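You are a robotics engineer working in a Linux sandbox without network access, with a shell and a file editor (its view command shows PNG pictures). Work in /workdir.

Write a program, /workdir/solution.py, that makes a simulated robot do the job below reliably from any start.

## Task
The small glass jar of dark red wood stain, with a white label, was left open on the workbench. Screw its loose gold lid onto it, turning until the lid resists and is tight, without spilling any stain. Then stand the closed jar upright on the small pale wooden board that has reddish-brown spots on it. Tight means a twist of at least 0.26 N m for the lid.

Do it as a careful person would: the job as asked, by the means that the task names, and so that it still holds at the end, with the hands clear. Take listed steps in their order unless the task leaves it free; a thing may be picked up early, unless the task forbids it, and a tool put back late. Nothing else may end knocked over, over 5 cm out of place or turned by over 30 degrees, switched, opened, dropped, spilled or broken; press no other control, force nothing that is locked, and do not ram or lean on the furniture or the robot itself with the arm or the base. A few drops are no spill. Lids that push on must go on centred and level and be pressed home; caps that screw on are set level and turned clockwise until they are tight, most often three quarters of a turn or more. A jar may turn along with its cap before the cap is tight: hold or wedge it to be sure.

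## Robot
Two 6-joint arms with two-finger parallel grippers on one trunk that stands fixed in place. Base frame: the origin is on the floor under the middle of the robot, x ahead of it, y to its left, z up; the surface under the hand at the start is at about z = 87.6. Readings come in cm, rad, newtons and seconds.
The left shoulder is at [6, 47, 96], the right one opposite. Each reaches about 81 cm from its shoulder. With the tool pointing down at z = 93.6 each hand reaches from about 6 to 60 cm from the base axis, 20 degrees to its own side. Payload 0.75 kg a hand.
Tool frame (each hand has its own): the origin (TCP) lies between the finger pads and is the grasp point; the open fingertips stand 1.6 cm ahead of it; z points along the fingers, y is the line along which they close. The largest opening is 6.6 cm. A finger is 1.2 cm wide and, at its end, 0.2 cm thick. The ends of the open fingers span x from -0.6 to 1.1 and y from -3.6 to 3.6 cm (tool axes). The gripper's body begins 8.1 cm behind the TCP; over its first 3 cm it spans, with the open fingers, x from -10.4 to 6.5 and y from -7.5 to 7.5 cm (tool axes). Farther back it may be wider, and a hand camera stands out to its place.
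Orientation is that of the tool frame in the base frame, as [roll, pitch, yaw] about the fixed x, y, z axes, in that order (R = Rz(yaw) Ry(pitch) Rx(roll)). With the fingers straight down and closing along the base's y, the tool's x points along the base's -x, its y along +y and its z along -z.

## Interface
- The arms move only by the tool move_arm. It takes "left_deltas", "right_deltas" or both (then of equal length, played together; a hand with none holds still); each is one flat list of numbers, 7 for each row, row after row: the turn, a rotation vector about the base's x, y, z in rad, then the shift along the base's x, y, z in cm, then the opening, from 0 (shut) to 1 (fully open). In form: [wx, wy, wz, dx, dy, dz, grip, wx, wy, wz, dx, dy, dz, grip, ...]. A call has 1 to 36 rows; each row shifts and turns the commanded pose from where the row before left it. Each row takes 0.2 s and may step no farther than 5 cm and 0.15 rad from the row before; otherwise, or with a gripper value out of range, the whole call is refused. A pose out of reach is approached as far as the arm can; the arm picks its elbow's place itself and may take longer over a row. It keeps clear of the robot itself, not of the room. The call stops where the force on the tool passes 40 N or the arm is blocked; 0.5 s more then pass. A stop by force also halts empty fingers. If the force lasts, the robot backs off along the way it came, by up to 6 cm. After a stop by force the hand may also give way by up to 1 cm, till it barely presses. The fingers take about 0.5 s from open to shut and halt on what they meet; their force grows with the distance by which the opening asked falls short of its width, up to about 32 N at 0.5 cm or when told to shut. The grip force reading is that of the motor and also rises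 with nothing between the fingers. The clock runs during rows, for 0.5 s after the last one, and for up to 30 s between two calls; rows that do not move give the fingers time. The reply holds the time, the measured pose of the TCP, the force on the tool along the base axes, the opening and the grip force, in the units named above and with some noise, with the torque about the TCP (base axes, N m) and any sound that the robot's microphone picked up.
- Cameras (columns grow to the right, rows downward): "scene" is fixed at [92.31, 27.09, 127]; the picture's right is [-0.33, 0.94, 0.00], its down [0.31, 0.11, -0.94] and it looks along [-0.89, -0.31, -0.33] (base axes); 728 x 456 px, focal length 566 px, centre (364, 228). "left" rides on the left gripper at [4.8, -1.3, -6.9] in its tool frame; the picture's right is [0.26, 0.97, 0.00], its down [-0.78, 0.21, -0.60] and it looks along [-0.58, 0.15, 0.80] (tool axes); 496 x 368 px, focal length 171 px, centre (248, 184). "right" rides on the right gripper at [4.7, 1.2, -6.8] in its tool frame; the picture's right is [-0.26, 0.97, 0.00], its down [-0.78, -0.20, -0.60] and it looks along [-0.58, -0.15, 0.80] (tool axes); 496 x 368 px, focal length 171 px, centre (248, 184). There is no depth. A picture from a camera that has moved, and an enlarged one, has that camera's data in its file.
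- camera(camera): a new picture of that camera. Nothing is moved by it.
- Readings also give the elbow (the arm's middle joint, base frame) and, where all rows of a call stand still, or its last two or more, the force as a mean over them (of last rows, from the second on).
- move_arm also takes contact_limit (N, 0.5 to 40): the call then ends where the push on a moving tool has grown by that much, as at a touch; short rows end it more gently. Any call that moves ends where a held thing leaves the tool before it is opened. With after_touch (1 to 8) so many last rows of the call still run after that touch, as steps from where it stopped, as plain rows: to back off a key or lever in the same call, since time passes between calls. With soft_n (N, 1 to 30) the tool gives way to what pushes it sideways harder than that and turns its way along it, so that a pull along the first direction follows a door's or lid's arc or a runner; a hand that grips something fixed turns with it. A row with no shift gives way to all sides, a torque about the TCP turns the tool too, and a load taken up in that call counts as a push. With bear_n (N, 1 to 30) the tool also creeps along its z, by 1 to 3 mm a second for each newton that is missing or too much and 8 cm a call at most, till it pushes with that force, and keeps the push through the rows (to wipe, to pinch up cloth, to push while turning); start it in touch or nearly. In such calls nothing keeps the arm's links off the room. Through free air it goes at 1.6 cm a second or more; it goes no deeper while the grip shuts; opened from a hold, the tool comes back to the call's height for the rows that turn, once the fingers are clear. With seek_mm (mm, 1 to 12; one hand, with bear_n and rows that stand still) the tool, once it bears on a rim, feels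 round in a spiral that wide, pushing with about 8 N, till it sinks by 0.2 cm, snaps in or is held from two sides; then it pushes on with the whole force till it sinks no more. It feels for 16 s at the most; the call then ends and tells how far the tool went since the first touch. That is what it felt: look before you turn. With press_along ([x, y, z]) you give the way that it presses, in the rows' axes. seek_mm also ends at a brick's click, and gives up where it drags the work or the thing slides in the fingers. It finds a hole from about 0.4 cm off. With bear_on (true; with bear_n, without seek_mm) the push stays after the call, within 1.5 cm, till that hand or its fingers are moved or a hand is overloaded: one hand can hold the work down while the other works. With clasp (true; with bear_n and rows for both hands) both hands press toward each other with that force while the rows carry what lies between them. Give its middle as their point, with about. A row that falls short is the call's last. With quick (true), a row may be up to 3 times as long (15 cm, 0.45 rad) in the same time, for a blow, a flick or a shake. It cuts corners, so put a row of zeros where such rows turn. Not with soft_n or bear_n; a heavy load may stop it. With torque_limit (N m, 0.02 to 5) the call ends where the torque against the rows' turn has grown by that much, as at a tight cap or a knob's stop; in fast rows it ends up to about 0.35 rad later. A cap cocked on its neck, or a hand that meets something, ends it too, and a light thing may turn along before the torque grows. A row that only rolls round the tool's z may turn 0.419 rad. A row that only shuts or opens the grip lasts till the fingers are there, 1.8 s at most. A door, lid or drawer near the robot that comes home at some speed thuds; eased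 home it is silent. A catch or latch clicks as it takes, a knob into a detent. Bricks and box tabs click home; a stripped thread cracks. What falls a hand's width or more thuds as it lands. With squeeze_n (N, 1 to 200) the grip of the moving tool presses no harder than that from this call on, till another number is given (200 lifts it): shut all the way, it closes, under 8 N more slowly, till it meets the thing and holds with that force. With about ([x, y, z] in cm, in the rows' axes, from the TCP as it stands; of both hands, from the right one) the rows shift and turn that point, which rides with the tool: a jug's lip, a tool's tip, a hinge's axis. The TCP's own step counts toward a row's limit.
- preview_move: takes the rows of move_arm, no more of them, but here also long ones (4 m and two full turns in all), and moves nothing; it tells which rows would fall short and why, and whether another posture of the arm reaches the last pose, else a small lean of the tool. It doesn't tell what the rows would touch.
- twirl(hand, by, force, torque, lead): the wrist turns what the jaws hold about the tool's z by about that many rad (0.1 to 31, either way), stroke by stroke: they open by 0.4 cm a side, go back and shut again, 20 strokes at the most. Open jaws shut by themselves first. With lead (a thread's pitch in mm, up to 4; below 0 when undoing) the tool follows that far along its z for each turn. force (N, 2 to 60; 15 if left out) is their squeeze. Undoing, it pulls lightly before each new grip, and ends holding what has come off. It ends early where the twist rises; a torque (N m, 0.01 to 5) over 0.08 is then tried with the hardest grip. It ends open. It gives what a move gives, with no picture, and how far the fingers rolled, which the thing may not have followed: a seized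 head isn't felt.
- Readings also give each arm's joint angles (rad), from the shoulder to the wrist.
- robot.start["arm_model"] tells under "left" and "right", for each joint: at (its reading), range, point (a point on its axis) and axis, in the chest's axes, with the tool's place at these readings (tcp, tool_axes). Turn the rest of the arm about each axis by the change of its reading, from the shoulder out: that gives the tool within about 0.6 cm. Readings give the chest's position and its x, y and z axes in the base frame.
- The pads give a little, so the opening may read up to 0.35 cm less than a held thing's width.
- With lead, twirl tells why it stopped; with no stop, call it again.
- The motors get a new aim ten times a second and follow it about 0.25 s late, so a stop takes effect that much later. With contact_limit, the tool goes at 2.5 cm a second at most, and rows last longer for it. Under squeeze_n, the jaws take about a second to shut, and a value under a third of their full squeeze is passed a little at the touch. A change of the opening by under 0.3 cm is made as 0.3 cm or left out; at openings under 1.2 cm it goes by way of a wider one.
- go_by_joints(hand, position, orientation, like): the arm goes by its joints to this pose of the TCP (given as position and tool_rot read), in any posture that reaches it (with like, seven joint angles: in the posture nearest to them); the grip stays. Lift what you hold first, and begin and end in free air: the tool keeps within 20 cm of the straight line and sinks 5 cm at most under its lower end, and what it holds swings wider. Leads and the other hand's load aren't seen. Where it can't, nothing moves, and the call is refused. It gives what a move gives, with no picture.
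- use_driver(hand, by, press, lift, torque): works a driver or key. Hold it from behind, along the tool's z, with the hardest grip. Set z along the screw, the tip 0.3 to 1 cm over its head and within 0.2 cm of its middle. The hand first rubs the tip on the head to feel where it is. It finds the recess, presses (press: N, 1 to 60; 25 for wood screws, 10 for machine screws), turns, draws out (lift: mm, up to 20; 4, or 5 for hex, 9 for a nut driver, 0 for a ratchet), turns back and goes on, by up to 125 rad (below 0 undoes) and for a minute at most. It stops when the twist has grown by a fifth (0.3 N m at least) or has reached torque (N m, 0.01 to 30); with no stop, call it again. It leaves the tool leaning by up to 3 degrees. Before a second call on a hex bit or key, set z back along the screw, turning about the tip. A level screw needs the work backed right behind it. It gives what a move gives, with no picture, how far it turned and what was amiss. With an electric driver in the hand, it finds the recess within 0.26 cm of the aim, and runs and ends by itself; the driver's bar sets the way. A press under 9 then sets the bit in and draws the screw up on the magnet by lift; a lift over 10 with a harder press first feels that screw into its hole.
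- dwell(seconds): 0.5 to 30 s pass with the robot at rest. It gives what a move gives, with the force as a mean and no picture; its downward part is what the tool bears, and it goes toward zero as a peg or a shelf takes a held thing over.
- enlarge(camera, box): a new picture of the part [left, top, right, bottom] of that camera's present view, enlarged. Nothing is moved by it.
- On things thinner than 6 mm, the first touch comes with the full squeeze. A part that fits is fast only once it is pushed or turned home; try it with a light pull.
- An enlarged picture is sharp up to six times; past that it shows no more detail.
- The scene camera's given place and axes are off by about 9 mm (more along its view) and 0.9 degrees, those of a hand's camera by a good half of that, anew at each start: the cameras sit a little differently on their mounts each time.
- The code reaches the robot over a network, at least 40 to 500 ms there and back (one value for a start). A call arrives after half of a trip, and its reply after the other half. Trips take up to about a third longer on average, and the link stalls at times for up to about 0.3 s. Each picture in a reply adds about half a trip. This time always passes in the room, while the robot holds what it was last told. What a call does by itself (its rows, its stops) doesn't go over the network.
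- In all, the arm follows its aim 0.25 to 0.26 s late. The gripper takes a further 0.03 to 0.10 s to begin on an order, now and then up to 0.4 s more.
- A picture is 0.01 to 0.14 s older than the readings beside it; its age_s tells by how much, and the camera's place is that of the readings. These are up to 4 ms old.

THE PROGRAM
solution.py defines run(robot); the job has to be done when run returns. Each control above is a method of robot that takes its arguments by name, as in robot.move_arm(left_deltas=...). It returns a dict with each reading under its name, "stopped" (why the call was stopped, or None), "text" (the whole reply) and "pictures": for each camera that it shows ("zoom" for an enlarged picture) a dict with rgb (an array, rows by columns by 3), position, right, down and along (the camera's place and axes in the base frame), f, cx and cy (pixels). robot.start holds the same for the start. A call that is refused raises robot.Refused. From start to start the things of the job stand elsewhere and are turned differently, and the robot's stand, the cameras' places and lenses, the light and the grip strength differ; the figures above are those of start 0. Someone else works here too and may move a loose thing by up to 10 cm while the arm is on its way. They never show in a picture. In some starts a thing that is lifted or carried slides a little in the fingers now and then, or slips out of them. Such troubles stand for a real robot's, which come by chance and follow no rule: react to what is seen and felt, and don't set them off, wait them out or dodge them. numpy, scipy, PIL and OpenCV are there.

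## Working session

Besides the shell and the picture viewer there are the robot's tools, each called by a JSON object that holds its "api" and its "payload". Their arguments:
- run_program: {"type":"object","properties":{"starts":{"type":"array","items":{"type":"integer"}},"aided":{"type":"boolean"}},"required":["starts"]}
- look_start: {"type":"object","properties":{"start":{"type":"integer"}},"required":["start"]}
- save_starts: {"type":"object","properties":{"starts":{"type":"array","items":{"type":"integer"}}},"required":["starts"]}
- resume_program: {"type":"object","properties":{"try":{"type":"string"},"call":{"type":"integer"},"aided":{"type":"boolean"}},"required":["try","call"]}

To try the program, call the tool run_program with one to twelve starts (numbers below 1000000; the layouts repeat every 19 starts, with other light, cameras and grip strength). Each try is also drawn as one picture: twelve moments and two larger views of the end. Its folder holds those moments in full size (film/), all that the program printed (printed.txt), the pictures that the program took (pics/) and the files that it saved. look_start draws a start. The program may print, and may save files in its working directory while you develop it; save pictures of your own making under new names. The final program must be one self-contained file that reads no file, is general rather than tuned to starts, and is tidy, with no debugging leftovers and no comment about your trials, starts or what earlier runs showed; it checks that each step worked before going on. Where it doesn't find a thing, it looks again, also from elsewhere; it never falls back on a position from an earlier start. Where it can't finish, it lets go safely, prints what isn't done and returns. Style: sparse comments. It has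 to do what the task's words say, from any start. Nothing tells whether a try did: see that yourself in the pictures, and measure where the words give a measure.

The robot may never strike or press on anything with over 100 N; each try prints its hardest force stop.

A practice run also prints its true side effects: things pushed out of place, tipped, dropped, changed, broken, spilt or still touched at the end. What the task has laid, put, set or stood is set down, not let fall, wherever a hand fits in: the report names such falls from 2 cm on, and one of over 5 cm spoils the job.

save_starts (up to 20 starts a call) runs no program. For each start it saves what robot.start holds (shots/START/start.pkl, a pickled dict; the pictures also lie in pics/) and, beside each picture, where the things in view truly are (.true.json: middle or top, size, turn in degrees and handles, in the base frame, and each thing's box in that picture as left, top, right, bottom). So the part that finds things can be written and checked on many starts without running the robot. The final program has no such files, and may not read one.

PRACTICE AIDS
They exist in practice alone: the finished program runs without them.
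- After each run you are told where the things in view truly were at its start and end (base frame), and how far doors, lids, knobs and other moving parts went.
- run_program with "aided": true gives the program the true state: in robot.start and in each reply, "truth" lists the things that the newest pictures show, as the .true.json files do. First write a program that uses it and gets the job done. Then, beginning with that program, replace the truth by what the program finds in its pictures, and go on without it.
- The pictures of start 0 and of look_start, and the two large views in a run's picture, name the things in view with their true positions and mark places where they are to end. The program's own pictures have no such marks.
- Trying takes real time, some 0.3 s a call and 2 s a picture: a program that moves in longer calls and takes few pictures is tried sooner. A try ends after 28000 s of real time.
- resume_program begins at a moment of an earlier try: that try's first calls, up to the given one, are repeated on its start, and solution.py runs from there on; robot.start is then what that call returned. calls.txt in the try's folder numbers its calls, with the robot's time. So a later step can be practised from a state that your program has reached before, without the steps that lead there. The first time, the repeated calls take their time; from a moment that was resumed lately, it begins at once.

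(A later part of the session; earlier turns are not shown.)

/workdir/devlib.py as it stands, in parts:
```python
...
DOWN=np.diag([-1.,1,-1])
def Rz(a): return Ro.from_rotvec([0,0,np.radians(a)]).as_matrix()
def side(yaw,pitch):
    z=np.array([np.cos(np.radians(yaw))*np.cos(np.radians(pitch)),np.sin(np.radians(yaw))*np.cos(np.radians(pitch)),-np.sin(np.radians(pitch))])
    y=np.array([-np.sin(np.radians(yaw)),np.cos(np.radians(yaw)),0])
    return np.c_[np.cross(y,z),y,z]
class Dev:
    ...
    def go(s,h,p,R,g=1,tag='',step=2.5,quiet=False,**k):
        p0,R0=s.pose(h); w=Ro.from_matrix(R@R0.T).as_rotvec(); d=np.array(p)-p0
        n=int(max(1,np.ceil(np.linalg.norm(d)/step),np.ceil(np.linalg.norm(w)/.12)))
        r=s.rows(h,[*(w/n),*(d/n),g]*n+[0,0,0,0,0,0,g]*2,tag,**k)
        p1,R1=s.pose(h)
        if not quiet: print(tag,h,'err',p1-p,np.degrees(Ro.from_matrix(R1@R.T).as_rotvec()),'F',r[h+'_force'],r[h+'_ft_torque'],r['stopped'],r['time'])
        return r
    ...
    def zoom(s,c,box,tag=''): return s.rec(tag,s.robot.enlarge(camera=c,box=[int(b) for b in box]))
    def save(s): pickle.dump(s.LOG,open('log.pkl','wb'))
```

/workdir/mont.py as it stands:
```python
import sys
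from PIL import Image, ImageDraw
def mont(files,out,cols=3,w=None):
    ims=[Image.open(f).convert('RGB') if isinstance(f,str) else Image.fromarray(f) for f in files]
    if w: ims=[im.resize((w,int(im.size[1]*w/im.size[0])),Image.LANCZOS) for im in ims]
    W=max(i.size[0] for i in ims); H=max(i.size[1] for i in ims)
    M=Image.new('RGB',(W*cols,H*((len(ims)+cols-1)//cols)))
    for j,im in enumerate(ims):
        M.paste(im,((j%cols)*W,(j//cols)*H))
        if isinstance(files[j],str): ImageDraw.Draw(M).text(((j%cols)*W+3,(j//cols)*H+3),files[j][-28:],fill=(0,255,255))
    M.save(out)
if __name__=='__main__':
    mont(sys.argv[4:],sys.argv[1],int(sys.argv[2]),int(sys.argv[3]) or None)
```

{"api": "run_program", "payload": {"starts": [0,3,7], "aided": true}}

```text
start 0: the program ran to its end; ended at 109 s after 98 calls; force stops 0; side effects: none; picture: runs/003_start0/film.png
truly, at the start (base frame, cm): stain jar middle [35.5, 5.7, 92.0], turned 47.0 degrees; maple blank middle [36.3, 20.0, 88.6], turned 74.0 degrees; lid middle [39.0, -10.0, 88.3], turned -90.0 degrees; felt rubbing block middle [57.0, -16.0, 89.1], turned -10.0 degrees; guitar neck middle [63.0, 24.3, 89.1], turned 90.0 degrees
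truly, at the end (base frame, cm): stain jar middle [35.5, 5.7, 92.0], turned 47.0 degrees; maple blank middle [36.3, 20.0, 88.6], turned 74.0 degrees; lid middle [39.0, -10.0, 88.3], turned -90.0 degrees; guitar neck middle [63.0, 24.3, 89.1], turned 90.0 degrees; felt rubbing block middle [57.0, -16.0, 89.1], turned -10.0 degrees; truss rod wrench middle [66.3, -34.6, 88.5], turned 177.0 degrees
truly, parts that move: capo jaw turns from 10 (shut) to -8 (open) degrees: -0 at the start, -0 to -0 on the way, -0 at the end
park left err [ 0.11 -0.19 -0.09] [ 0.38  0.4  -0.09] F [8.2, -8.4, 8.7] [0.27, 0.19, 0.06] None 1.8
w right err [-0.1  -0.03 -0.97] [-1.41  1.09  0.22] F [11.1, 19.3, 6.0] [-0.25, 0.32, -0.04] None 3.6
axis None
[[ 0.    0.    0.01  0.  ]
 [-0.02 -0.01 -0.01 -0.04]
 [ 0.    0.01  0.02  0.  ]]
axis 0
[[ 0.04  0.01  0.11  0.09  0.14  0.01 -0.03  0.   -0.16 -0.07  0.05  0.31  0.   -0.26]
 [-0.03  0.   -0.02 -0.01 -0.06  0.01  0.07  0.    0.04  0.02 -0.03 -0.01  0.01  0.04]
 [ 0.02  0.03  0.12  0.04  0.1   0.02  0.    0.02 -0.03 -0.07  0.02  0.33  0.02 -0.2 ]]
axis 1
[[-0.01 -0.09 -0.07  0.   -0.06  0.    0.02  0.   -0.05  0.07 -0.02  0.01  0.02 -0.03]
 [ 0.    0.03  0.08  0.02  0.13  0.   -0.02 -0.01 -0.08 -0.11  0.04  0.29 -0.02 -0.24]
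 [ 0.01  0.    0.07  0.02  0.18  0.01  0.   -0.01 -0.17 -0.14  0.08  0.43  0.01 -0.43]]
axis 2
[[ 0.    0.   -0.06  0.   -0.01  0.    0.01  0.01  0.02  0.    0.    0.    0.    0.05]
 [-0.01 -0.02 -0.08  0.   -0.03  0.    0.    0.01  0.03 -0.01 -0.03 -0.01  0.01  0.02]
 [-0.01  0.01  0.02  0.04  0.05  0.03  0.02  0.   -0.02  0.    0.04  0.34  0.03 -0.39]]
 right err [-0.15  0.14  0.34] [ 0.72 -0.29 -0.2 ] F [9.5, 9.4, 6.5] [0.21, -0.19, -0.03] None 91.9
 left err [-0.02  0.02  0.16] [-0.15 -0.11  0.02] F [1.8, -3.1, 5.8] [0.21, 0.25, 0.02] None 93.1
 left err [-0.09  0.22 -0.08] [-0.03 -0.    0.02] F [-10.9, 13.4, -7.7] [-0.01, 0.09, -0.06] None 95.5
 left err [-0.09 -0.38 -0.63] [ 0.21  0.4  -0.02] F [7.2, -7.9, 5.5] [0.23, 0.24, 0.03] None 97.4
 left err [0.14 0.5  0.56] [-0.61  0.28  0.69] F [-8.7, 15.2, -8.3] [-0.23, -0.23, 0.03] None 100.0
 left err [-0.1  -0.46 -0.83] [ 1.28  0.43 -0.4 ] F [7.3, -12.4, 3.3] [0.22, 0.28, 0.06] None 102.1
 left err [0.12 0.15 0.36] [-0.3  -0.24 -0.19] F [6.7, -10.4, 2.6] [0.32, 0.17, -0.03] None 103.7
 left err [0.02 0.02 0.05] [0.04 0.16 0.24] F [6.8, -10.6, 0.6] [0.3, 0.16, -0.06] None 105.4
 left err [-0.11  0.17  0.57] [-1.31 -0.23  0.1 ] F [-2.0, 5.2, -0.9] [-0.16, 0.06, -0.25] None 107.2
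 left err [ 0.81  0.13 -0.16] [ 0.47 -1.36  1.81] F [6.0, -6.5, 1.6] [0.14, -0.09, 0.14] None 108.4
[0.951, -0.37, 0.0, 2.442, -1.134, 0.037, 1.124]

start 3: the program ran to its end; ended at 70 s after 52 calls; force stops 0; side effects: none; picture: runs/003_start3/film.png
truly, at the start (base frame, cm): stain jar middle [33.8, -3.8, 92.0], turned 124.0 degrees; maple blank middle [34.9, 23.5, 88.6], turned 152.0 degrees; lid middle [34.0, -15.0, 88.3], turned -90.0 degrees; felt rubbing block middle [52.0, -21.0, 89.1], turned -10.0 degrees; guitar neck middle [58.0, 19.3, 89.1], turned 90.0 degrees
truly, at the end (base frame, cm): stain jar middle [33.8, -3.8, 92.0], turned 124.0 degrees; maple blank middle [34.9, 23.5, 88.6], turned 152.0 degrees; lid middle [34.0, -15.0, 88.3], turned -90.0 degrees; guitar neck middle [58.0, 19.3, 89.1], turned 90.0 degrees; felt rubbing block middle [52.0, -21.0, 89.1], turned -10.0 degrees; truss rod wrench middle [61.3, -39.6, 88.5], turned 177.0 degrees; jack soldering jig middle [70.0, 23.0, 89.1], turned -80.0 degrees; solder spool middle [70.4, 12.2, 89.0], turned -130.0 degrees
truly, parts that move: capo jaw turns from 10 (shut) to -8 (open) degrees: -0 at the start, -0 to -0 on the way, -0 at the end; heat dial turns from -120 (shut) to 120 (open) degrees: -120 at the start, -120 to -120 on the way, -120 at the end; first tuning key turns from 0 (shut) to 360 (open) degrees: 0 at the start, 0 to 0 on the way, 0 at the end
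park left err [ 0.22 -0.17  0.04] [-0.03  0.4   0.09] F [10.4, -9.6, 7.3] [-0.2, -0.36, 0.04] None 2.8
w right err [-0.17 -0.16  0.47] [ 0.49 -0.29  0.09] F [1.7, 2.3, 7.8] [-0.38, 0.26, -0.02] None 5.0
 right err [-0.01  0.42  0.36] [ 0.38 -0.29 -0.09] F [9.4, 10.0, 7.5] [0.2, -0.33, -0.04] None 48.6
 left err [-0.02  0.09  0.22] [-0.21  0.23  0.09] F [3.0, -2.6, 4.8] [0.24, 0.31, 0.04] None 50.0
 left err [-0.17  0.22 -0.29] [-0.21 -0.    0.09] F [-9.7, 13.7, -7.7] [0.07, 0.23, -0.06] None 53.0
 left err [ 0.12 -0.41  0.34] [-0.21 -0.17 -0.44] F [5.6, -5.2, 6.6] [0.3, 0.27, 0.03] None 55.4
 left err [ 0.12  0.33 -0.17] [-0.38  0.18  0.58] F [-9.1, 15.4, -9.1] [-0.19, -0.27, 0.01] None 58.6
 left err [ 0.07 -0.34 -0.99] [ 1.29  0.61 -0.48] F [8.6, -13.3, 4.0] [0.32, 0.3, -0.01] None 61.2
 left err [-0.2   0.15  0.35] [-0.25 -0.    0.27] F [6.6, -11.9, 3.1] [0.41, 0.2, 0.0] None 63.5
 left err [0.19 0.03 0.15] [ 0.1  -0.12  0.3 ] F [7.9, -11.2, 1.5] [0.34, 0.23, -0.1] None 65.7
 left err [-2.79 -1.34  0.32] [-0.48 -0.48 -7.72] F [3.1, -3.0, 1.8] [0.28, 0.32, -0.01] None 67.2
 left err [0.3  0.05 0.23] [-0.32 -0.42  0.64] F [4.6, -6.3, 0.0] [-0.33, -0.22, 0.05] None 69.0
[0.946, -0.387, 0.0, 2.442, 0.075, 0.031, -0.08]

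start 7: the program ran to its end; ended at 76 s after 52 calls; force stops 0; side effects: none; picture: runs/003_start7/film.png
truly, at the start (base frame, cm): stain jar middle [39.9, -1.1, 92.0], turned -29.0 degrees; maple blank middle [42.3, 22.2, 88.6], turned -125.0 degrees; lid middle [34.0, -20.0, 88.3], turned -90.0 degrees; felt rubbing block middle [52.0, -26.0, 89.1], turned -10.0 degrees; guitar neck middle [58.0, 14.3, 89.1], turned 90.0 degrees
truly, at the end (base frame, cm): stain jar middle [39.9, -1.1, 92.0], turned -29.0 degrees; maple blank middle [42.3, 22.2, 88.6], turned -125.0 degrees; lid middle [34.0, -20.0, 88.3], turned -90.0 degrees; felt rubbing block middle [52.0, -26.0, 89.1], turned -10.0 degrees; guitar neck middle [58.0, 14.3, 89.1], turned 90.0 degrees; truss rod wrench middle [61.3, -44.6, 88.5], turned 177.0 degrees; jack soldering jig middle [70.0, 18.0, 89.1], turned -80.0 degrees
truly, parts that move: sixth tuning key turns from 0 (shut) to 360 (open) degrees: -0 at the start, -0 to -0 on the way, -0 at the end; fifth tuning key turns from 0 (shut) to 360 (open) degrees: -0 at the start, -0 to -0 on the way, -0 at the end; fourth tuning key turns from 0 (shut) to 360 (open) degrees: -0 at the start, -0 to -0 on the way, -0 at the end; capo jaw turns from 10 (shut) to -8 (open) degrees: -0 at the start, -0 to -0 on the way, -0 at the end; heat dial turns from -120 (shut) to 120 (open) degrees: -120 at the start, -120 to -120 on the way, -120 at the end; soldering station switch turns from -14 (shut) to 14 (open) degrees: -14 at the start, -14 to -14 on the way, -14 at the end; first tuning key turns from 0 (shut) to 360 (open) degrees: 0 at the start, 0 to 0 on the way, 0 at the end; second tuning key turns from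 0 (shut) to 360 (open) degrees: 0 at the start, 0 to 0 on the way, 0 at the end
park left err [ 0.36 -0.35 -0.07] [0.09 0.29 0.03] F [10.9, -10.1, 8.6] [0.03, -0.1, 0.07] None 2.6
w right err [-0.4  -0.36  0.15] [-0.09  0.11  0.15] F [-8.6, -11.5, -3.6] [-0.41, 0.14, -0.03] None 4.7
 right err [-0.02  0.35  0.35] [ 0.72 -0.4  -0.2 ] F [9.2, 11.2, 6.2] [0.23, -0.39, -0.07] None 51.3
 left err [ 0.11 -0.09  0.  ] [0.03 0.29 0.09] F [8.4, -7.3, 8.0] [0.11, 0.12, 0.03] None 52.7
 left err [-0.45  0.62 -0.02] [-0.09  0.   -0.09] F [-11.5, 13.0, -9.1] [0.08, 0.13, -0.05] None 55.9
 left err [-0.07 -0.24  0.57] [-0.72 -0.63 -0.1 ] F [2.8, -2.3, 6.5] [0.2, 0.3, 0.05] None 58.5
 left err [ 0.2   0.19 -0.48] [0.45 0.35 0.41] F [-10.5, 16.2, -9.0] [-0.27, -0.23, 0.0] None 62.0
 left err [ 0.04 -0.37 -0.81] [ 1.07  0.53 -0.28] F [8.2, -14.0, 3.7] [0.24, 0.27, 0.06] None 64.8
 left err [-0.01 -0.04  0.22] [-0.42 -0.07  0.  ] F [6.9, -12.4, 2.4] [0.33, 0.15, 0.0] None 67.2
 left err [-0.02  0.02  0.15] [ 0.12 -0.35 -0.04] F [8.2, -10.6, 1.1] [0.33, 0.17, -0.06] None 69.6
 left err [-0.24  0.4   0.48] [-1.11  0.32 -2.07] F [-7.0, 8.8, -3.5] [-0.2, -0.09, -0.03] None 72.2
 left err [ 0.51 -0.1   0.28] [ 0.04 -0.93  2.14] F [2.6, -4.3, 1.3] [-0.03, 0.05, 0.06] None 74.3
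[0.969, -0.377, 0.0, 2.433, -0.974, 0.058, 0.984]
```

```bash
cd /workdir/runs/003_start0/pics; ls *.png | tr '\n' ' '; python3 ../../../mont.py /tmp/a.png 4 400 $(ls *_right.png | sed -n '2p;3p;9p;10p;11p;14p') $(ls *_left.png | sed -n '3p;5p;6p;7p;8p;9p')
```

```text
000_left.png 000_right.png 000_scene.png 060_right.png 062_right.png 064_right.png 067_right.png 069_right.png 071_right.png 073_right.png 076_right.png 078_right.png 081_right.png 083_right.png 085_right.png 088_right.png 090_right.png 093_right.png 096_left.png 099_left.png 101_left.png 103_left.png 106_left.png 108_left.png 110_left.png 112_left.png 115_left.png 116_scene.png 
```

View /tmp/a.png

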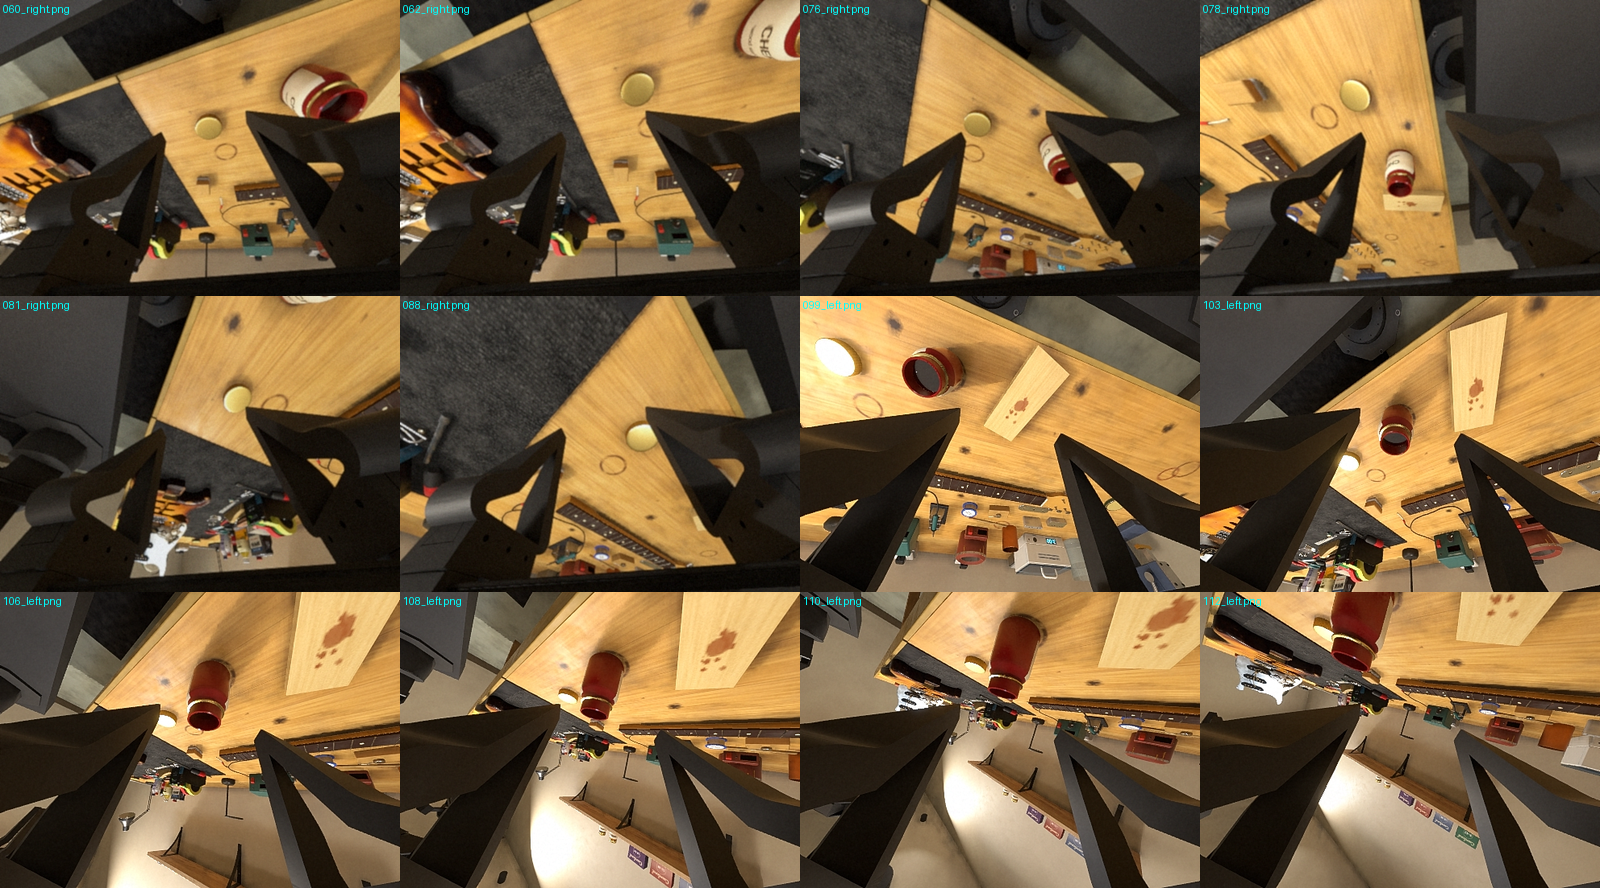

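```bash
cd /workdir; cat > ba.py <<'E'
import numpy as np, cv2, pickle, sys
from scipy.spatial.transform import Rotation as Ro
from scipy.optimize import least_squares
np.set_printoptions(precision=2,suppress=True,linewidth=200)
Z=87.6; RES=0.1; X0,X1,Y0,Y1=15,75,-35,50
def cam(p):
    R=np.c_[p['right'],p['down'],p['along']]; u,_,v=np.linalg.svd(R); return u@v,np.array(p['position'],float)
def K(p): return np.array([[p['f'],0,p['cx']-.5],[0,p['f'],p['cy']-.5],[0,0,1]])
def Hm(p,R,t): # grid px -> image px
    A=np.array([[RES,0,X0-t[0]],[0,RES,Y0-t[1]],[0,0,Z-t[2]]]); return K(p)@R.T@A
def rect(p,R,t):
    H=Hm(p,R,t); sz=(int((X1-X0)/RES),int((Y1-Y0)/RES))
    im=cv2.warpPerspective(p['rgb'],H,sz,flags=cv2.INTER_CUBIC|cv2.WARP_INVERSE_MAP)
    gx,gy=np.meshgrid(np.arange(sz[0]),np.arange(sz[1]))
    dep=H[2,0]*gx+H[2,1]*gy+H[2,2]
    dist=np.hypot(gx*RES+X0-t[0],gy*RES+Y0-t[1])
    ok=(dep>1)&(dist<(t[2]-Z)*2.2 if p['f']<200 else True)
    f=im.astype(np.float32)
    wood=ok&(f[...,0]>70)&(f[...,0]>f[...,2]*1.15)&(f[...,1]>f[...,0]*.5)
    return im,wood,H
def band(im,m,s1=1.5,s2=10):
    g=np.log(im[...,1].astype(np.float32)+10); m=m.astype(np.float32)
    a=cv2.GaussianBlur(g*m,(0,0),s1)/(cv2.GaussianBlur(m,(0,0),s1)+1e-4); b=cv2.GaussianBlur(g*m,(0,0),s2)/(cv2.GaussianBlur(m,(0,0),s2)+1e-4)
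    return (a-b)*m
if __name__=='__main__':
    L=pickle.load(open(sys.argv[1]+'/log.pkl','rb'))
    P=[(c,r['pictures'][c],s) for tag,r,s in L if tag in('cal','start') for c in r.get('pictures',{})]
    ims=[]
    for c,p,s in [P[i] for i in (0,1,2,3,4,10,19,23)]:
        im,m,H=rect(p,*cam(p)); m=cv2.erode(m.astype(np.uint8),np.ones((9,9)))>0
        ims.append(np.repeat(np.clip(128+band(im,m)*1500,0,255).astype(np.uint8)[...,None],3,2))
    from mont import mont
    mont(ims,'/tmp/a.png',4,400)
E
python3 ba.py runs/003_start0
```

```text
(no output)
```

View /tmp/a.png

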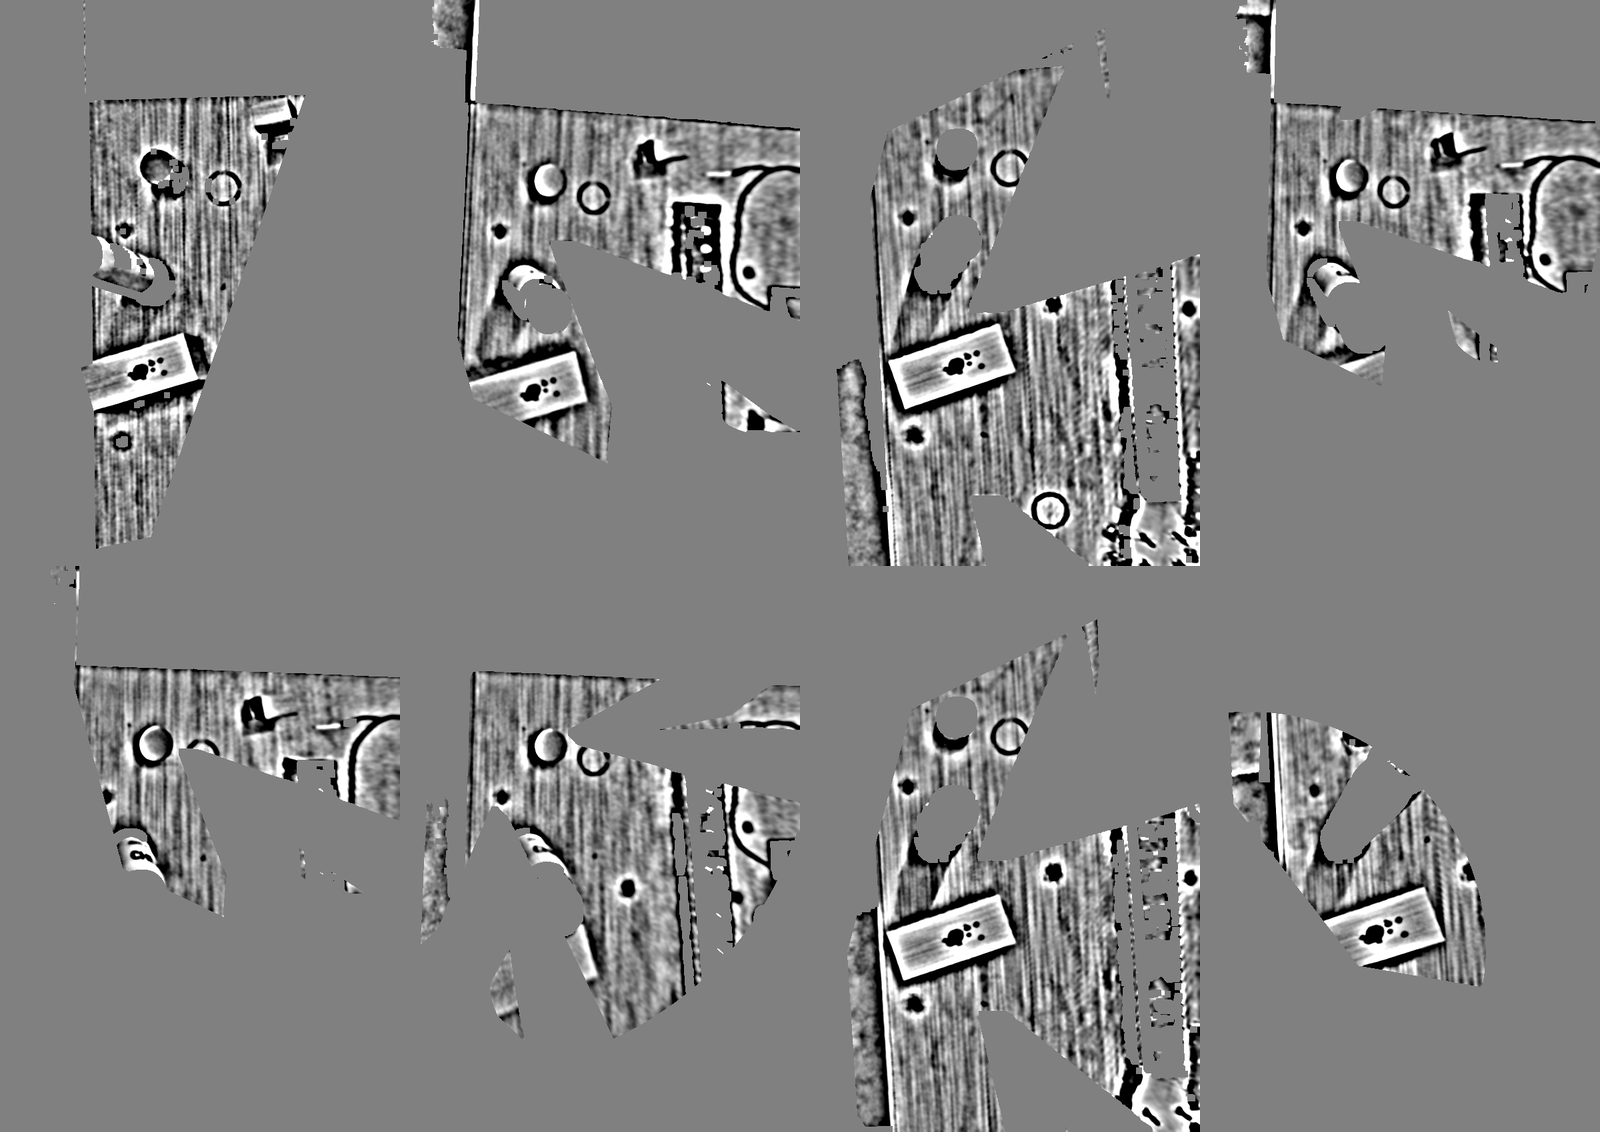

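```bash
cd /workdir; cat > ba2.py <<'E'
from ba import *
import itertools
from scipy.sparse import lil_matrix
def objmask(T,t):
    sz=(int((Y1-Y0)/RES),int((X1-X0)/RES)); m=np.zeros(sz,np.uint8)
    for n,o in T.items():
        if 'size' not in o: continue
        c=np.array(o['centre']); s=np.array(o['size'])/2+[1.2,1.2,0]; a=np.radians(o.get('yaw',0))
        if n in('lid','stain jar'): pts=np.array([[s[0]*np.cos(u),s[0]*np.sin(u),z] for u in np.arange(0,6.3,.3) for z in(-s[2],s[2])])+c
        else:
            pts=np.array([[x,y,z] for x in(-s[0],s[0]) for y in(-s[1],s[1]) for z in(-s[2],s[2])])@Ro.from_rotvec([0,0,a]).as_matrix().T+c
        k=(t[2]-Z)/np.maximum(t[2]-pts[:,2],.5); q=t[:2]+(pts[:,:2]-t[:2])*k[:,None]
        cv2.fillConvexPoly(m,cv2.convexHull(np.clip((q-[X0,Y0])/RES,-5000,5000).astype(np.int32)),1)
    m[:, int((T['lid']['centre'][0]+21-X0)/RES):]=1
    m[:, :int((T['lid']['centre'][0]-11.5-X0)/RES)]=1
    return m==0
def match(A,ma,B,mb,S,h=18):
    out=[]
    both=cv2.blur((ma&mb).astype(np.float32),(2*h+1,2*h+1))
    for y in range(h+S+1,A.shape[0]-h-S-1,24):
        for x in range(h+S+1,A.shape[1]-h-S-1,24):
            if both[y,x]<.97: continue
            c=cv2.matchTemplate(B[y-h-S:y+h+S+1,x-h-S:x+h+S+1],A[y-h:y+h+1,x-h:x+h+1],cv2.TM_CCOEFF_NORMED)
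            _,v,_,(px,py)=cv2.minMaxLoc(c)
            if v<.65 or not(0<px<2*S and 0<py<2*S): continue
            w=c[py-1:py+2,px-1:px+2]; g=np.array([w[1,2]-w[1,0],w[2,1]-w[0,1]])/2
            xy=(w[2,2]+w[0,0]-w[0,2]-w[2,0])/4
            Hh=-np.array([[w[1,2]+w[1,0]-2*w[1,1],xy],[xy,w[2,1]+w[0,1]-2*w[1,1]]])
            if np.linalg.eigvalsh(Hh)[0]<=1e-4: continue
            d=np.linalg.solve(Hh,g)
            if np.abs(d).max()>1.5: continue
            out.append((x,y,x+px-S+d[0],y+py-S+d[1],np.linalg.cholesky(Hh/(1.05-v)).T))
    return out
def solve(P,T,search=(22,8,4)):
    C0=[cam(p) for c,p,s in P]; C=list(C0); n=len(P); x=np.zeros((n,6))
    for S in search:
        B=[]
        for (c,p,s),(R,t) in zip(P,C):
            im,m,H=rect(p,R,t); m=(cv2.erode(m.astype(np.uint8),np.ones((7,7)))>0)&objmask(T,t); B.append((band(im,m),m,H))
        I,J,U,V,W=[],[],[],[],[]
        for i,j in itertools.combinations(range(n),2):
            if j-i>3 and i>2 and (i+j)%3: continue
            for xa,ya,xb,yb,w in match(B[i][0],B[i][1],B[j][0],B[j][1],S):
                I.append(i);J.append(j);W.append(w)
                U.append(C[i][0].T@(np.array([xa*RES+X0,ya*RES+Y0,Z])-C[i][1])); V.append(C[j][0].T@(np.array([xb*RES+X0,yb*RES+Y0,Z])-C[j][1]))
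        I,J,U,V,W=map(np.array,(I,J,U,V,W))
        R0=np.array([c[0] for c in C0]); t0=np.array([c[1] for c in C0])
        def res(x):
            x=x.reshape(n,6); R=Ro.from_rotvec(x[:,:3]).as_matrix()@R0; t=t0+x[:,3:]
            def hit(I,U):
                d=np.einsum('nij,nj->ni',R[I],U); return t[I,:2]+d[:,:2]*((Z-t[I,2])/d[:,2])[:,None]
            e=np.einsum('nij,nj->ni',W,(hit(I,U)-hit(J,V))/RES)*3/np.mean((t[:,2]-Z)/(t0[:,2]-Z))
            e=e/(1+(e**2).sum(1,keepdims=True))**.35
            return np.r_[e.ravel(),(x/[.06,.06,.06,1,1,1]).ravel(),x[0]/[.01,.01,.01,.6,.6,.6]]
        x=least_squares(res,x.ravel(),x_scale=np.tile([.05]*3+[1]*3,n),max_nfev=25).x.reshape(n,6)
        C=[(Ro.from_rotvec(x[i,:3]).as_matrix()@R0[i],t0[i]+x[i,3:]) for i in range(n)]
        print(S,len(I),np.median(np.abs(res(x.ravel())[:2*len(I)])))
    return C,x,np.bincount(np.r_[I,J],minlength=n)
if __name__=='__main__':
    L=pickle.load(open(sys.argv[1]+'/log.pkl','rb'))
    P=[(c,r['pictures'][c],s) for tag,r,s in L if tag in('cal','start') for c in r.get('pictures',{})]
    T={t['name']:t for tag,r,s in L for t in r.get('truth',[])}
    C,x,cnt=solve(P,T)
    pickle.dump((P,C,x,cnt),open(sys.argv[1]+'/ba.pkl','wb'))
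    for (c,p,s),xx,k in zip(P,x,cnt):
        if c=='scene': print(c,np.degrees(xx[:3]),xx[3:]); continue
        tcp=np.array(s[c+'_position']); dt=xx[3:]+np.cross(xx[:3],tcp-p['position'])
        print(c[0],tcp.round(0),np.array(s[c+'_joint angles'])[4:].round(1),'rot',np.degrees(xx[:3]),'cam',xx[3:],'tcp',dt,k)
E
time python3 ba2.py runs/003_start0; python3 ba2.py runs/003_start3
```

```text
22 3144 0.38516888390056025
8 4639 0.2819307173503248
4 5485 0.2618974953829445
scene [-0.21  0.32  0.7 ] [-0.77 -0.04  0.18]
r [ 28.  -7. 111.] [0.  1.9 1.1] rot [-3.21 -3.51 -3.5 ] cam [-0.26  0.58  0.92] tcp [ 0.08 -0.09  1.28] 865
l [ 30.  19. 114.] [0.  1.9 0.9] rot [0.4  1.34 3.01] cam [ 0.89 -0.34 -0.37] tcp [ 0.66 -0.04 -0.47] 766
r [ 30.  -8. 104.] [0.  1.6 1. ] rot [-3.69 -3.74 -1.81] cam [-0.23  0.48  0.87] tcp [ 0.18 -0.11  1.26] 441
r [ 36. -14. 104.] [0.  1.6 0.8] rot [-4.28 -3.14 -1.69] cam [-0.29  0.39  0.82] tcp [ 0.05 -0.27  1.18] 331
r [ 30.  -8. 105.] [0.  1.6 1. ] rot [-3.75 -3.67 -2.03] cam [-0.23  0.5   0.86] tcp [ 0.17 -0.12  1.24] 509
r [ 24.  -4. 104.] [-0.   1.6  1.2] rot [-2.97 -4.23 -1.97] cam [-0.24  0.49  0.87] tcp [ 0.22 -0.03  1.29] 581
r [ 30.  -8. 103.] [0.  1.6 1. ] rot [-3.66 -3.9  -1.81] cam [-0.27  0.48  0.81] tcp [ 0.15 -0.11  1.22] 522
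r [ 30.  -8. 111.] [0.  1.9 1. ] rot [-3.45 -3.43 -3.26] cam [-0.25  0.53  0.93] tcp [ 0.09 -0.15  1.28] 590
r [ 30.  -8. 103.] [0.  1.6 1. ] rot [-3.65 -3.87 -1.7 ] cam [-0.26  0.46  0.8 ] tcp [ 0.17 -0.12  1.2 ] 534
r [ 30.  -8. 104.] [0.  1.7 0.2] rot [-3.75 -3.41 -1.87] cam [-0.01 -0.06  1.19] tcp [ 0.49 -0.65  1.26] 506
r [ 30.  -8. 104.] [ 0.   1.7 -0.6] rot [-3.91 -3.34 -1.93] cam [ 0.46 -0.24  1.48] tcp [ 1.02 -0.74  1.22] 561
r [ 30.  -8. 105.] [-0.   1.7  1.8] rot [-3.77 -4.09 -2.23] cam [-0.03  1.06  0.78] tcp [0.27 0.52 1.27] 362
r [ 38. -18.  99.] [0.  1.5 0.7] rot [-4.61 -2.73 -0.73] cam [-0.31  0.29  0.85] tcp [ 0.01 -0.34  1.18] 173
r [ 38. -18.  94.] [0.  1.3 0.7] rot [-4.93 -2.36 -0.29] cam [-0.32  0.49  0.84] tcp [-0.04 -0.13  1.15] 95
r [ 38. -18. 100.] [ 0.   1.5 -0.3] rot [-4.83 -2.22 -0.91] cam [ 0.2  -0.21  1.4 ] tcp [ 0.53 -0.85  1.24] 408
r [ 42. -12. 105.] [-0.   1.8  0.8] rot [-4.31 -2.5  -2.86] cam [-0.3   0.64  0.96] tcp [-0.08 -0.11  1.28] 303
r [ 30. -20. 107.] [-0.   1.6  0.8] rot [-4.36 -3.27 -1.88] cam [-0.19  0.36  0.93] tcp [ 0.15 -0.32  1.31] 248
l [ 28.  28. 113.] [0.  1.8 0.7] rot [0.27 1.37 2.99] cam [ 0.92 -0.3  -0.37] tcp [ 0.69 -0.02 -0.48] 402
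l [ 34.  15. 108.] [0.  1.7 0.8] rot [0.38 1.4  3.05] cam [ 0.9  -0.45 -0.4 ] tcp [ 0.66 -0.15 -0.5 ] 461
l [ 40.  22. 103.] [0.  1.6 0.6] rot [0.32 1.46 3.12] cam [ 0.99 -0.55 -0.46] tcp [ 0.75 -0.26 -0.58] 383
l [ 30.  10. 107.] [0.  1.7 0.1] rot [0.74 1.05 3.05] cam [ 0.05 -0.48 -0.36] tcp [ 0.08 -0.18 -0.47] 524
l [ 30.  12. 103.] [-0.   0.9  0. ] rot [-0.23  2.35  2.9 ] cam [ 0.07 -0.73 -0.13] tcp [ 0.19 -0.47 -0.32] 282
l [ 28.  16. 102.] [ 0.   0.4 -0.1] rot [-0.78  3.06  2.29] cam [ 0.15 -0.8   0.03] tcp [ 0.31 -0.59 -0.19] 232
l [ 28.  16. 102.] [ 0.1  0.  -0.1] rot [-1.33  3.45  1.53] cam [ 0.04 -0.89  0.13] tcp [ 0.24 -0.71 -0.08] 68
l [ 32.  18. 103.] [-1.2  0.1  1.3] rot [-2.    2.67  2.73] cam [ 0.75 -0.87  0.27] tcp [ 1.03 -0.52  0.13] 74
l [ 29.  16. 102.] [-1.1  0.   1.1] rot [-1.77  2.69  2.35] cam [ 0.65 -0.69  0.07] tcp [ 0.93 -0.42 -0.03] 49
22 6332 0.307533079184926
8 7138 0.2231431372290563
4 7348 0.22291336615385443
scene [-0.62  0.1  -0.58] [ 0.15  0.35 -0.24]
r [ 26. -13. 114.] [0.  1.9 1. ] rot [-1.94  0.17 -0.11] cam [ 0.54 -0.19 -0.67] tcp [ 0.51 -0.44 -0.64] 1063
l [ 28.   9. 112.] [0.  1.9 1.1] rot [ 0.29  0.71 -2.33] cam [-0.63 -0.4   0.65] tcp [-0.66 -0.55  0.6 ] 1286
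r [ 30.  -8. 104.] [0.  1.6 1. ] rot [-1.96  0.22  0.13] cam [ 0.53 -0.19 -0.63] tcp [ 0.51 -0.42 -0.6 ] 487
r [ 36. -14. 103.] [0.  1.6 0.8] rot [-1.94  0.74  0.11] cam [ 0.47 -0.14 -0.59] tcp [ 0.38 -0.37 -0.6 ] 242
r [ 30.  -8. 104.] [-0.   1.6  1. ] rot [-1.94  0.19  0.1 ] cam [ 0.52 -0.21 -0.65] tcp [ 0.5  -0.44 -0.62] 569
r [ 24.  -4. 105.] [-0.   1.6  1.2] rot [-1.95 -0.12  0.08] cam [ 0.66 -0.22 -0.64] tcp [ 0.67 -0.45 -0.59] 516
r [ 30.  -8. 104.] [0.  1.6 1. ] rot [-1.95  0.17  0.1 ] cam [ 0.55 -0.2  -0.61] tcp [ 0.53 -0.42 -0.58] 582
r [ 30.  -8. 110.] [0.  1.8 1. ] rot [-1.96  0.22 -0.08] cam [ 0.52 -0.19 -0.68] tcp [ 0.49 -0.44 -0.66] 743
r [ 30.  -8. 103.] [0.  1.6 1. ] rot [-1.98  0.23  0.16] cam [ 0.53 -0.22 -0.62] tcp [ 0.5  -0.45 -0.58] 589
r [ 30.  -8. 104.] [0.  1.6 0.2] rot [-1.9   0.64  0.14] cam [ 0.22 -0.02 -0.46] tcp [ 0.14 -0.24 -0.59] 497
r [ 30.  -8. 104.] [ 0.   1.7 -0.6] rot [-2.1   0.92  0.17] cam [-0.11 -0.13 -0.4 ] tcp [-0.24 -0.38 -0.59] 600
r [ 30.  -8. 105.] [-0.   1.7  1.8] rot [-2.28  0.07 -0.05] cam [ 0.7  -0.53 -0.71] tcp [ 0.69 -0.8  -0.53] 263
r [ 38. -18.  99.] [0.  1.5 0.7] rot [-1.82  0.95  0.31] cam [ 0.39 -0.09 -0.52] tcp [ 0.28 -0.29 -0.55] 191
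r [ 38. -18.  94.] [0.  1.3 0.7] rot [-1.65  1.12  0.53] cam [ 0.45 -0.14 -0.46] tcp [ 0.32 -0.3  -0.51] 148
r [ 38. -18.  99.] [ 0.   1.5 -0.3] rot [-1.75  1.37  0.36] cam [-0.03  0.04 -0.41] tcp [-0.22 -0.16 -0.59] 427
r [ 42. -12. 105.] [-0.   1.8  0.8] rot [-1.79  0.87 -0.09] cam [ 0.37 -0.18 -0.62] tcp [ 0.26 -0.4  -0.65] 396
r [ 30. -20. 108.] [-0.   1.7  0.8] rot [-1.73  0.59  0.15] cam [ 0.46 -0.2  -0.58] tcp [ 0.39 -0.4  -0.58] 223
l [ 28.  28. 113.] [0.  1.8 0.7] rot [-0.03  0.76 -2.28] cam [-0.7  -0.52  0.61] tcp [-0.75 -0.72  0.55] 567
l [ 34.  15. 108.] [0.  1.7 0.9] rot [ 0.14  0.73 -2.22] cam [-0.69 -0.43  0.66] tcp [-0.73 -0.6   0.6 ] 740
l [ 40.  22. 104.] [0.  1.6 0.6] rot [-0.06  0.86 -2.17] cam [-0.73 -0.51  0.71] tcp [-0.79 -0.7   0.63] 526
l [ 30.  10. 106.] [0.  1.7 0.1] rot [ 0.29  0.81 -2.23] cam [-0.61  0.34  0.67] tcp [-0.82  0.21  0.6 ] 729
l [ 30.  12. 103.] [-0.   0.9  0. ] rot [ 0.93 -0.   -1.89] cam [-0.73  0.64  0.09] tcp [-0.91  0.53  0.  ] 763
l [ 28.  16. 102.] [ 0.   0.5 -0. ] rot [ 1.19 -0.43 -1.5 ] cam [-0.76  0.67 -0.29] tcp [-0.91  0.55 -0.38] 570
l [ 28.  16. 102.] [ 0.2  0.  -0.2] rot [ 1.34 -0.75 -1.15] cam [-0.81  0.58 -0.61] tcp [-0.94  0.44 -0.67] 283
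l [ 29.  17. 102.] [ 0.1  0.  -0.1] rot [ 1.4  -0.75 -1.05] cam [-0.87  0.53 -0.62] tcp [-0.99  0.4  -0.69] 248
l [ 28.  16. 102.] [ 0.1  0.  -0.1] rot [ 1.42 -0.78 -1.05] cam [-0.81  0.59 -0.61] tcp [-0.93  0.46 -0.68] 250
real	1m28.054s
user	1m34.209s
sys	0m7.478s
```

```bash
cd /workdir; python3 ba2.py runs/003_start7 > /dev/null; cat > fit1.py <<'E'
from ba import *
def fk(M,q):
    R=np.eye(3); t=np.zeros(3); A=[];Pn=[]
    for i in [0,1,3,4,5,6]:
        a=np.array(M['axis'][i]); a=a/np.linalg.norm(a); p=np.array(M['point'][i])
        A.append(R@a); Pn.append(R@p+t+[0,0,96])
        Ri=Ro.from_rotvec(a*(q[i]-M['at'][i])).as_matrix()
        t=t+R@(p-Ri@p); R=R@Ri
    return R@np.array(M['tool_axes']).T,R@np.array(M['tcp'])+t+[0,0,96],np.array(A),np.array(Pn)
if __name__=='__main__':
  for run in sys.argv[1:]:
    P,C,x,cnt=pickle.load(open(run+'/ba.pkl','rb'))
    st=pickle.load(open(run+'/log.pkl','rb'))[0][1]
    for h in ['right','left']:
        M=st['arm_model'][h]; idx=[i for i in range(len(P)) if P[i][0]==h and cnt[i]>100]
        for mode in ['joint','const']:
            rows=[];rhs=[]
            for i in idx:
                c,p,s=P[i]; R,tcp,A,Pn=fk(M,s[h+'_joint angles']); r=np.array(p['position'])-tcp
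                Jr=np.zeros((3,15)); Jr[:,:6]=A.T; Jr[:,6:9]=R
                Jt=np.zeros((3,15)); Jt[:,9:12]=R; Jt[:,12:15]=np.eye(3)
                Jt[:,:6]=np.cross(A,p['position']-Pn).T if mode=='joint' else np.cross(A,r).T
                rows+= [Jr/.002,Jt/.05]; rhs+=[x[i,:3]/.002,x[i,3:]/.05]
            Aa=np.vstack(rows+[np.diag(1/np.array([.05]*6+[.01]*3+[.6]*3+[.5]*3))]); b=np.r_[np.concatenate(rhs),np.zeros(15)]
            u=np.linalg.lstsq(Aa,b,rcond=None)[0]; e=(Aa@u-b)[:-15].reshape(-1,6)
            print(run,h,mode,'joints',np.degrees(u[:6]),'mrot',np.degrees(u[6:9]),'mpos',u[9:12],'p0',u[12:],'rms deg',np.degrees(.002*e[:,:3].std(0)),'cm',.05*e[:,3:].std(0))
E
python3 fit1.py runs/003_start0 runs/003_start3 runs/003_start7
```

```text
runs/003_start0 right joint joints [ 1.26  0.16 -0.13 -5.21  1.33  2.7 ] mrot [-0.24 -0.06  0.14] mpos [ 0.74 -0.17 -0.68] p0 [0.44 0.78 0.63] rms deg [0.08 0.12 0.04] cm [0.04 0.04 0.05]
runs/003_start0 right const joints [ 0.37 -0.24 -0.24 -5.21  1.86  1.86] mrot [-0.24 -0.06  0.09] mpos [ 0.78 -0.15 -0.47] p0 [ 0.88 -0.03  0.78] rms deg [0.07 0.12 0.03] cm [0.08 0.09 0.05]
runs/003_start0 left joint joints [ 0.32  0.13 -1.02  0.59  1.71  3.36] mrot [-0.16  0.37 -0.08] mpos [-0.54 -0.63  0.47] p0 [ 0.69  0.57 -0.44] rms deg [0.06 0.04 0.03] cm [0.02 0.04 0.04]
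runs/003_start0 left const joints [ 0.42 -0.33 -0.33  0.61  1.33  3.46] mrot [-0.26  0.48 -0.08] mpos [-0.36 -0.64  0.75] p0 [0.38 0.45 0.25] rms deg [0.05 0.03 0.05] cm [0.04 0.08 0.06]
runs/003_start3 right joint joints [ 0.01  0.06 -0.37 -0.85  2.58 -0.11] mrot [-0.42 -0.22 -0.05] mpos [-0.35  0.31  0.37] p0 [ 0.3   0.02 -0.38] rms deg [0.06 0.07 0.04] cm [0.02 0.02 0.04]
runs/003_start3 right const joints [ 0.98  0.15  0.15 -0.8   1.92  0.82] mrot [-0.36 -0.22 -0.01] mpos [-0.35  0.33  0.51] p0 [ 0.08 -0.77 -0.09] rms deg [0.05 0.07 0.05] cm [0.1  0.05 0.04]
runs/003_start3 left joint joints [-0.03 -0.27  0.43  0.4   0.58 -2.11] mrot [ 0.17 -0.03  0.1 ] mpos [ 0.71 -0.52 -0.75] p0 [ 0.32 -0.27 -0.12] rms deg [0.03 0.03 0.02] cm [0.04 0.03 0.02]
runs/003_start3 left const joints [ 0.04  0.07  0.07  0.42  0.48 -2.06] mrot [0.1  0.07 0.09] mpos [ 0.92 -0.48 -0.82] p0 [ 0.18 -0.17 -0.25] rms deg [0.03 0.04 0.03] cm [0.04 0.05 0.04]
runs/003_start7 right joint joints [ 0.58  0.65 -0.58 -3.45  1.14 -0.48] mrot [ 0.16  0.14 -0.02] mpos [ 0.11 -0.05 -0.03] p0 [-0.44  0.28 -0.18] rms deg [0.04 0.03 0.02] cm [0.03 0.02 0.03]
runs/003_start7 right const joints [ 0.69  0.18  0.18 -3.42  0.85 -0.32] mrot [ 0.18  0.12 -0.07] mpos [ 0.15 -0.04  0.4 ] p0 [ 0.11 -0.25  0.04] rms deg [0.04 0.03 0.02] cm [0.07 0.08 0.04]
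runs/003_start7 left joint joints [ 0.8  -0.65  0.49 -0.38 -1.3  -0.23] mrot [ 0.56  0.08 -0.03] mpos [-0.45  0.25  0.28] p0 [ 0.06  0.08 -0.06] rms deg [0.09 0.06 0.05] cm [0.04 0.03 0.05]
runs/003_start7 left const joints [ 0.92 -0.25 -0.25 -0.38 -0.93 -0.17] mrot [ 0.55  0.07 -0.07] mpos [-0.7   0.1   0.16] p0 [-0.34 -0.13  0.03] rms deg [0.09 0.09 0.07] cm [0.13 0.09 0.07]
```

```bash
cd /workdir; cat > exp.py <<'E'
def run(robot):
    D=Dev(robot)
    sc=robot.start['pictures']['scene']
    def box(p,w):
        d=np.array(p)-sc['position']; z=d@sc['along']; u=sc['cx']+sc['f']*(d@sc['right'])/z; v=sc['cy']+sc['f']*(d@sc['down'])/z; s=sc['f']*w/z
        return [u-s*.8,v-s*.5,u+s*.8,v+s*.5]
    D.go('right',[28,-25,113],DOWN)
    P=np.array([30,12,107.])
    az=np.degrees(np.arctan2(sc['position'][1]-P[1],sc['position'][0]-P[0]))
    for R in [Rz(az)@DOWN,Rz(az-90)@DOWN]:
        for i in range(2): D.go('left',P,R)
        D.zoom('scene',box(P+[0,0,8],24),'shape')
    for g in [1,.75,.5,.25,0]:
        D.rows('left',[0,0,0,0,0,0,g]*3); print(D.r['left_finger_gap'])
        D.cam('left','fing'); D.zoom('left',[170,100,350,233],'fingz')
    D.go('left',P,Rz(az-90)@DOWN)
    for R in [side(az-45,45),side(az,20)]:
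        for i in range(2): D.go('left',P+[12,0,3],R)
        D.zoom('scene',box(P+[12,0,3]-R[:,2]*8,24),'shape')
    D.save()
E
cat devlib.py exp.py > solution.py
```

```text
(no output)
```

{"api": "run_program", "payload": {"starts": [4], "aided": true}}

```text
start 4: the program crashed; ended at 28 s after 26 calls; force stops 0; side effects: none; picture: runs/004_start4/film.png
truly, at the start (base frame, cm): stain jar middle [41.7, -1.0, 92.0], turned 141.0 degrees; maple blank middle [28.9, 10.9, 88.6], turned 168.0 degrees; lid middle [34.0, -15.0, 88.3], turned -90.0 degrees; felt rubbing block middle [52.0, -21.0, 89.1], turned -10.0 degrees; guitar neck middle [58.0, 19.3, 89.1], turned 90.0 degrees; truss rod wrench middle [61.3, -39.6, 88.5], turned 177.0 degrees; spliced lead middle [67.0, -18.9, 87.8], turned -10.0 degrees
truly, at the end (base frame, cm): stain jar middle [41.7, -1.0, 92.0], turned 141.0 degrees; maple blank middle [28.9, 10.9, 88.6], turned 168.0 degrees; lid middle [34.0, -15.0, 88.3], turned -90.0 degrees; guitar neck middle [58.0, 19.3, 89.1], turned 90.0 degrees; felt rubbing block middle [52.0, -21.0, 89.1], turned -10.0 degrees; solder spool middle [70.4, 12.2, 89.0], turned -130.0 degrees; jack soldering jig middle [70.0, 23.0, 89.1], turned -80.0 degrees; soldering iron middle [80.5, 3.0, 91.8], turned 0.0 degrees; truss rod wrench middle [61.3, -39.6, 88.5], turned 177.0 degrees; iron stand middle [79.0, 3.0, 90.0], turned -90.0 degrees; iron lead middle [72.8, -11.0, 88.3]; stirring stick middle [79.5, 21.9, 88.0], turned -98.0 degrees
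 right err [ 0.26  0.32 -0.26] [-0.32  0.23 -0.03] F [9.0, 10.0, 5.7] [0.2, -0.32, -0.06] None 1.7
 left err [-0.03 -0.24 -0.9 ] [ 1.1   0.73 -0.21] F [10.9, -19.1, 8.3] [0.28, 0.33, 0.06] None 3.4
 left err [ 0.03 -0.02 -0.03] [-0.09 -0.    0.03] F [9.2, -15.6, 6.2] [0.3, 0.28, -0.03] None 4.8
 left err [-0.16  0.47  1.26] [-0.51  2.48  0.29] F [-11.4, 14.9, -10.6] [-0.22, -0.27, 0.04] None 9.1
 left err [ 0.11 -0.06  0.45] [-0.4   0.08 -0.28] F [3.0, -1.8, 7.5] [0.3, 0.34, -0.07] None 10.4
6.6
4.99
3.29
1.61
0.0
 left err [ 0.11 -0.03  0.  ] [ 0.18 -0.08  0.41] F [5.5, -5.8, 7.7] [0.2, 0.24, -0.06] None 23.3
 left err [ 0.09 -0.43 -1.59] [ 1.48  0.77 -0.04] F [12.1, -12.8, 6.1] [0.24, 0.4, -0.01] None 26.4
 left err [-0.06  0.07 -0.36] [ 0.22  0.45 -0.05] F [3.2, -5.0, -6.6] [-0.19, -0.32, 0.03] None 27.8
Traceback (most recent call last):
  File "solution.py", line 51, in run
    D.zoom('scene',box(P+[12,0,3]-R[:,2]*8,24),'shape')
    ~~~~~~^^^^^^^^^^^^^^^^^^^^^^^^^^^^^^^^^^^^^^^^^^^^^
  File "solution.py", line 31, in zoom
    def zoom(s,c,box,tag=''): return s.rec(tag,s.robot.enlarge(camera=c,box=[int(b) for b in box]))
                                               ~~~~~~~~~~~~~~~^^^^^^^^^^^^^^^^^^^^^^^^^^^^^^^^^^^^
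Refused: 730 is not a number from 0 to 728
```

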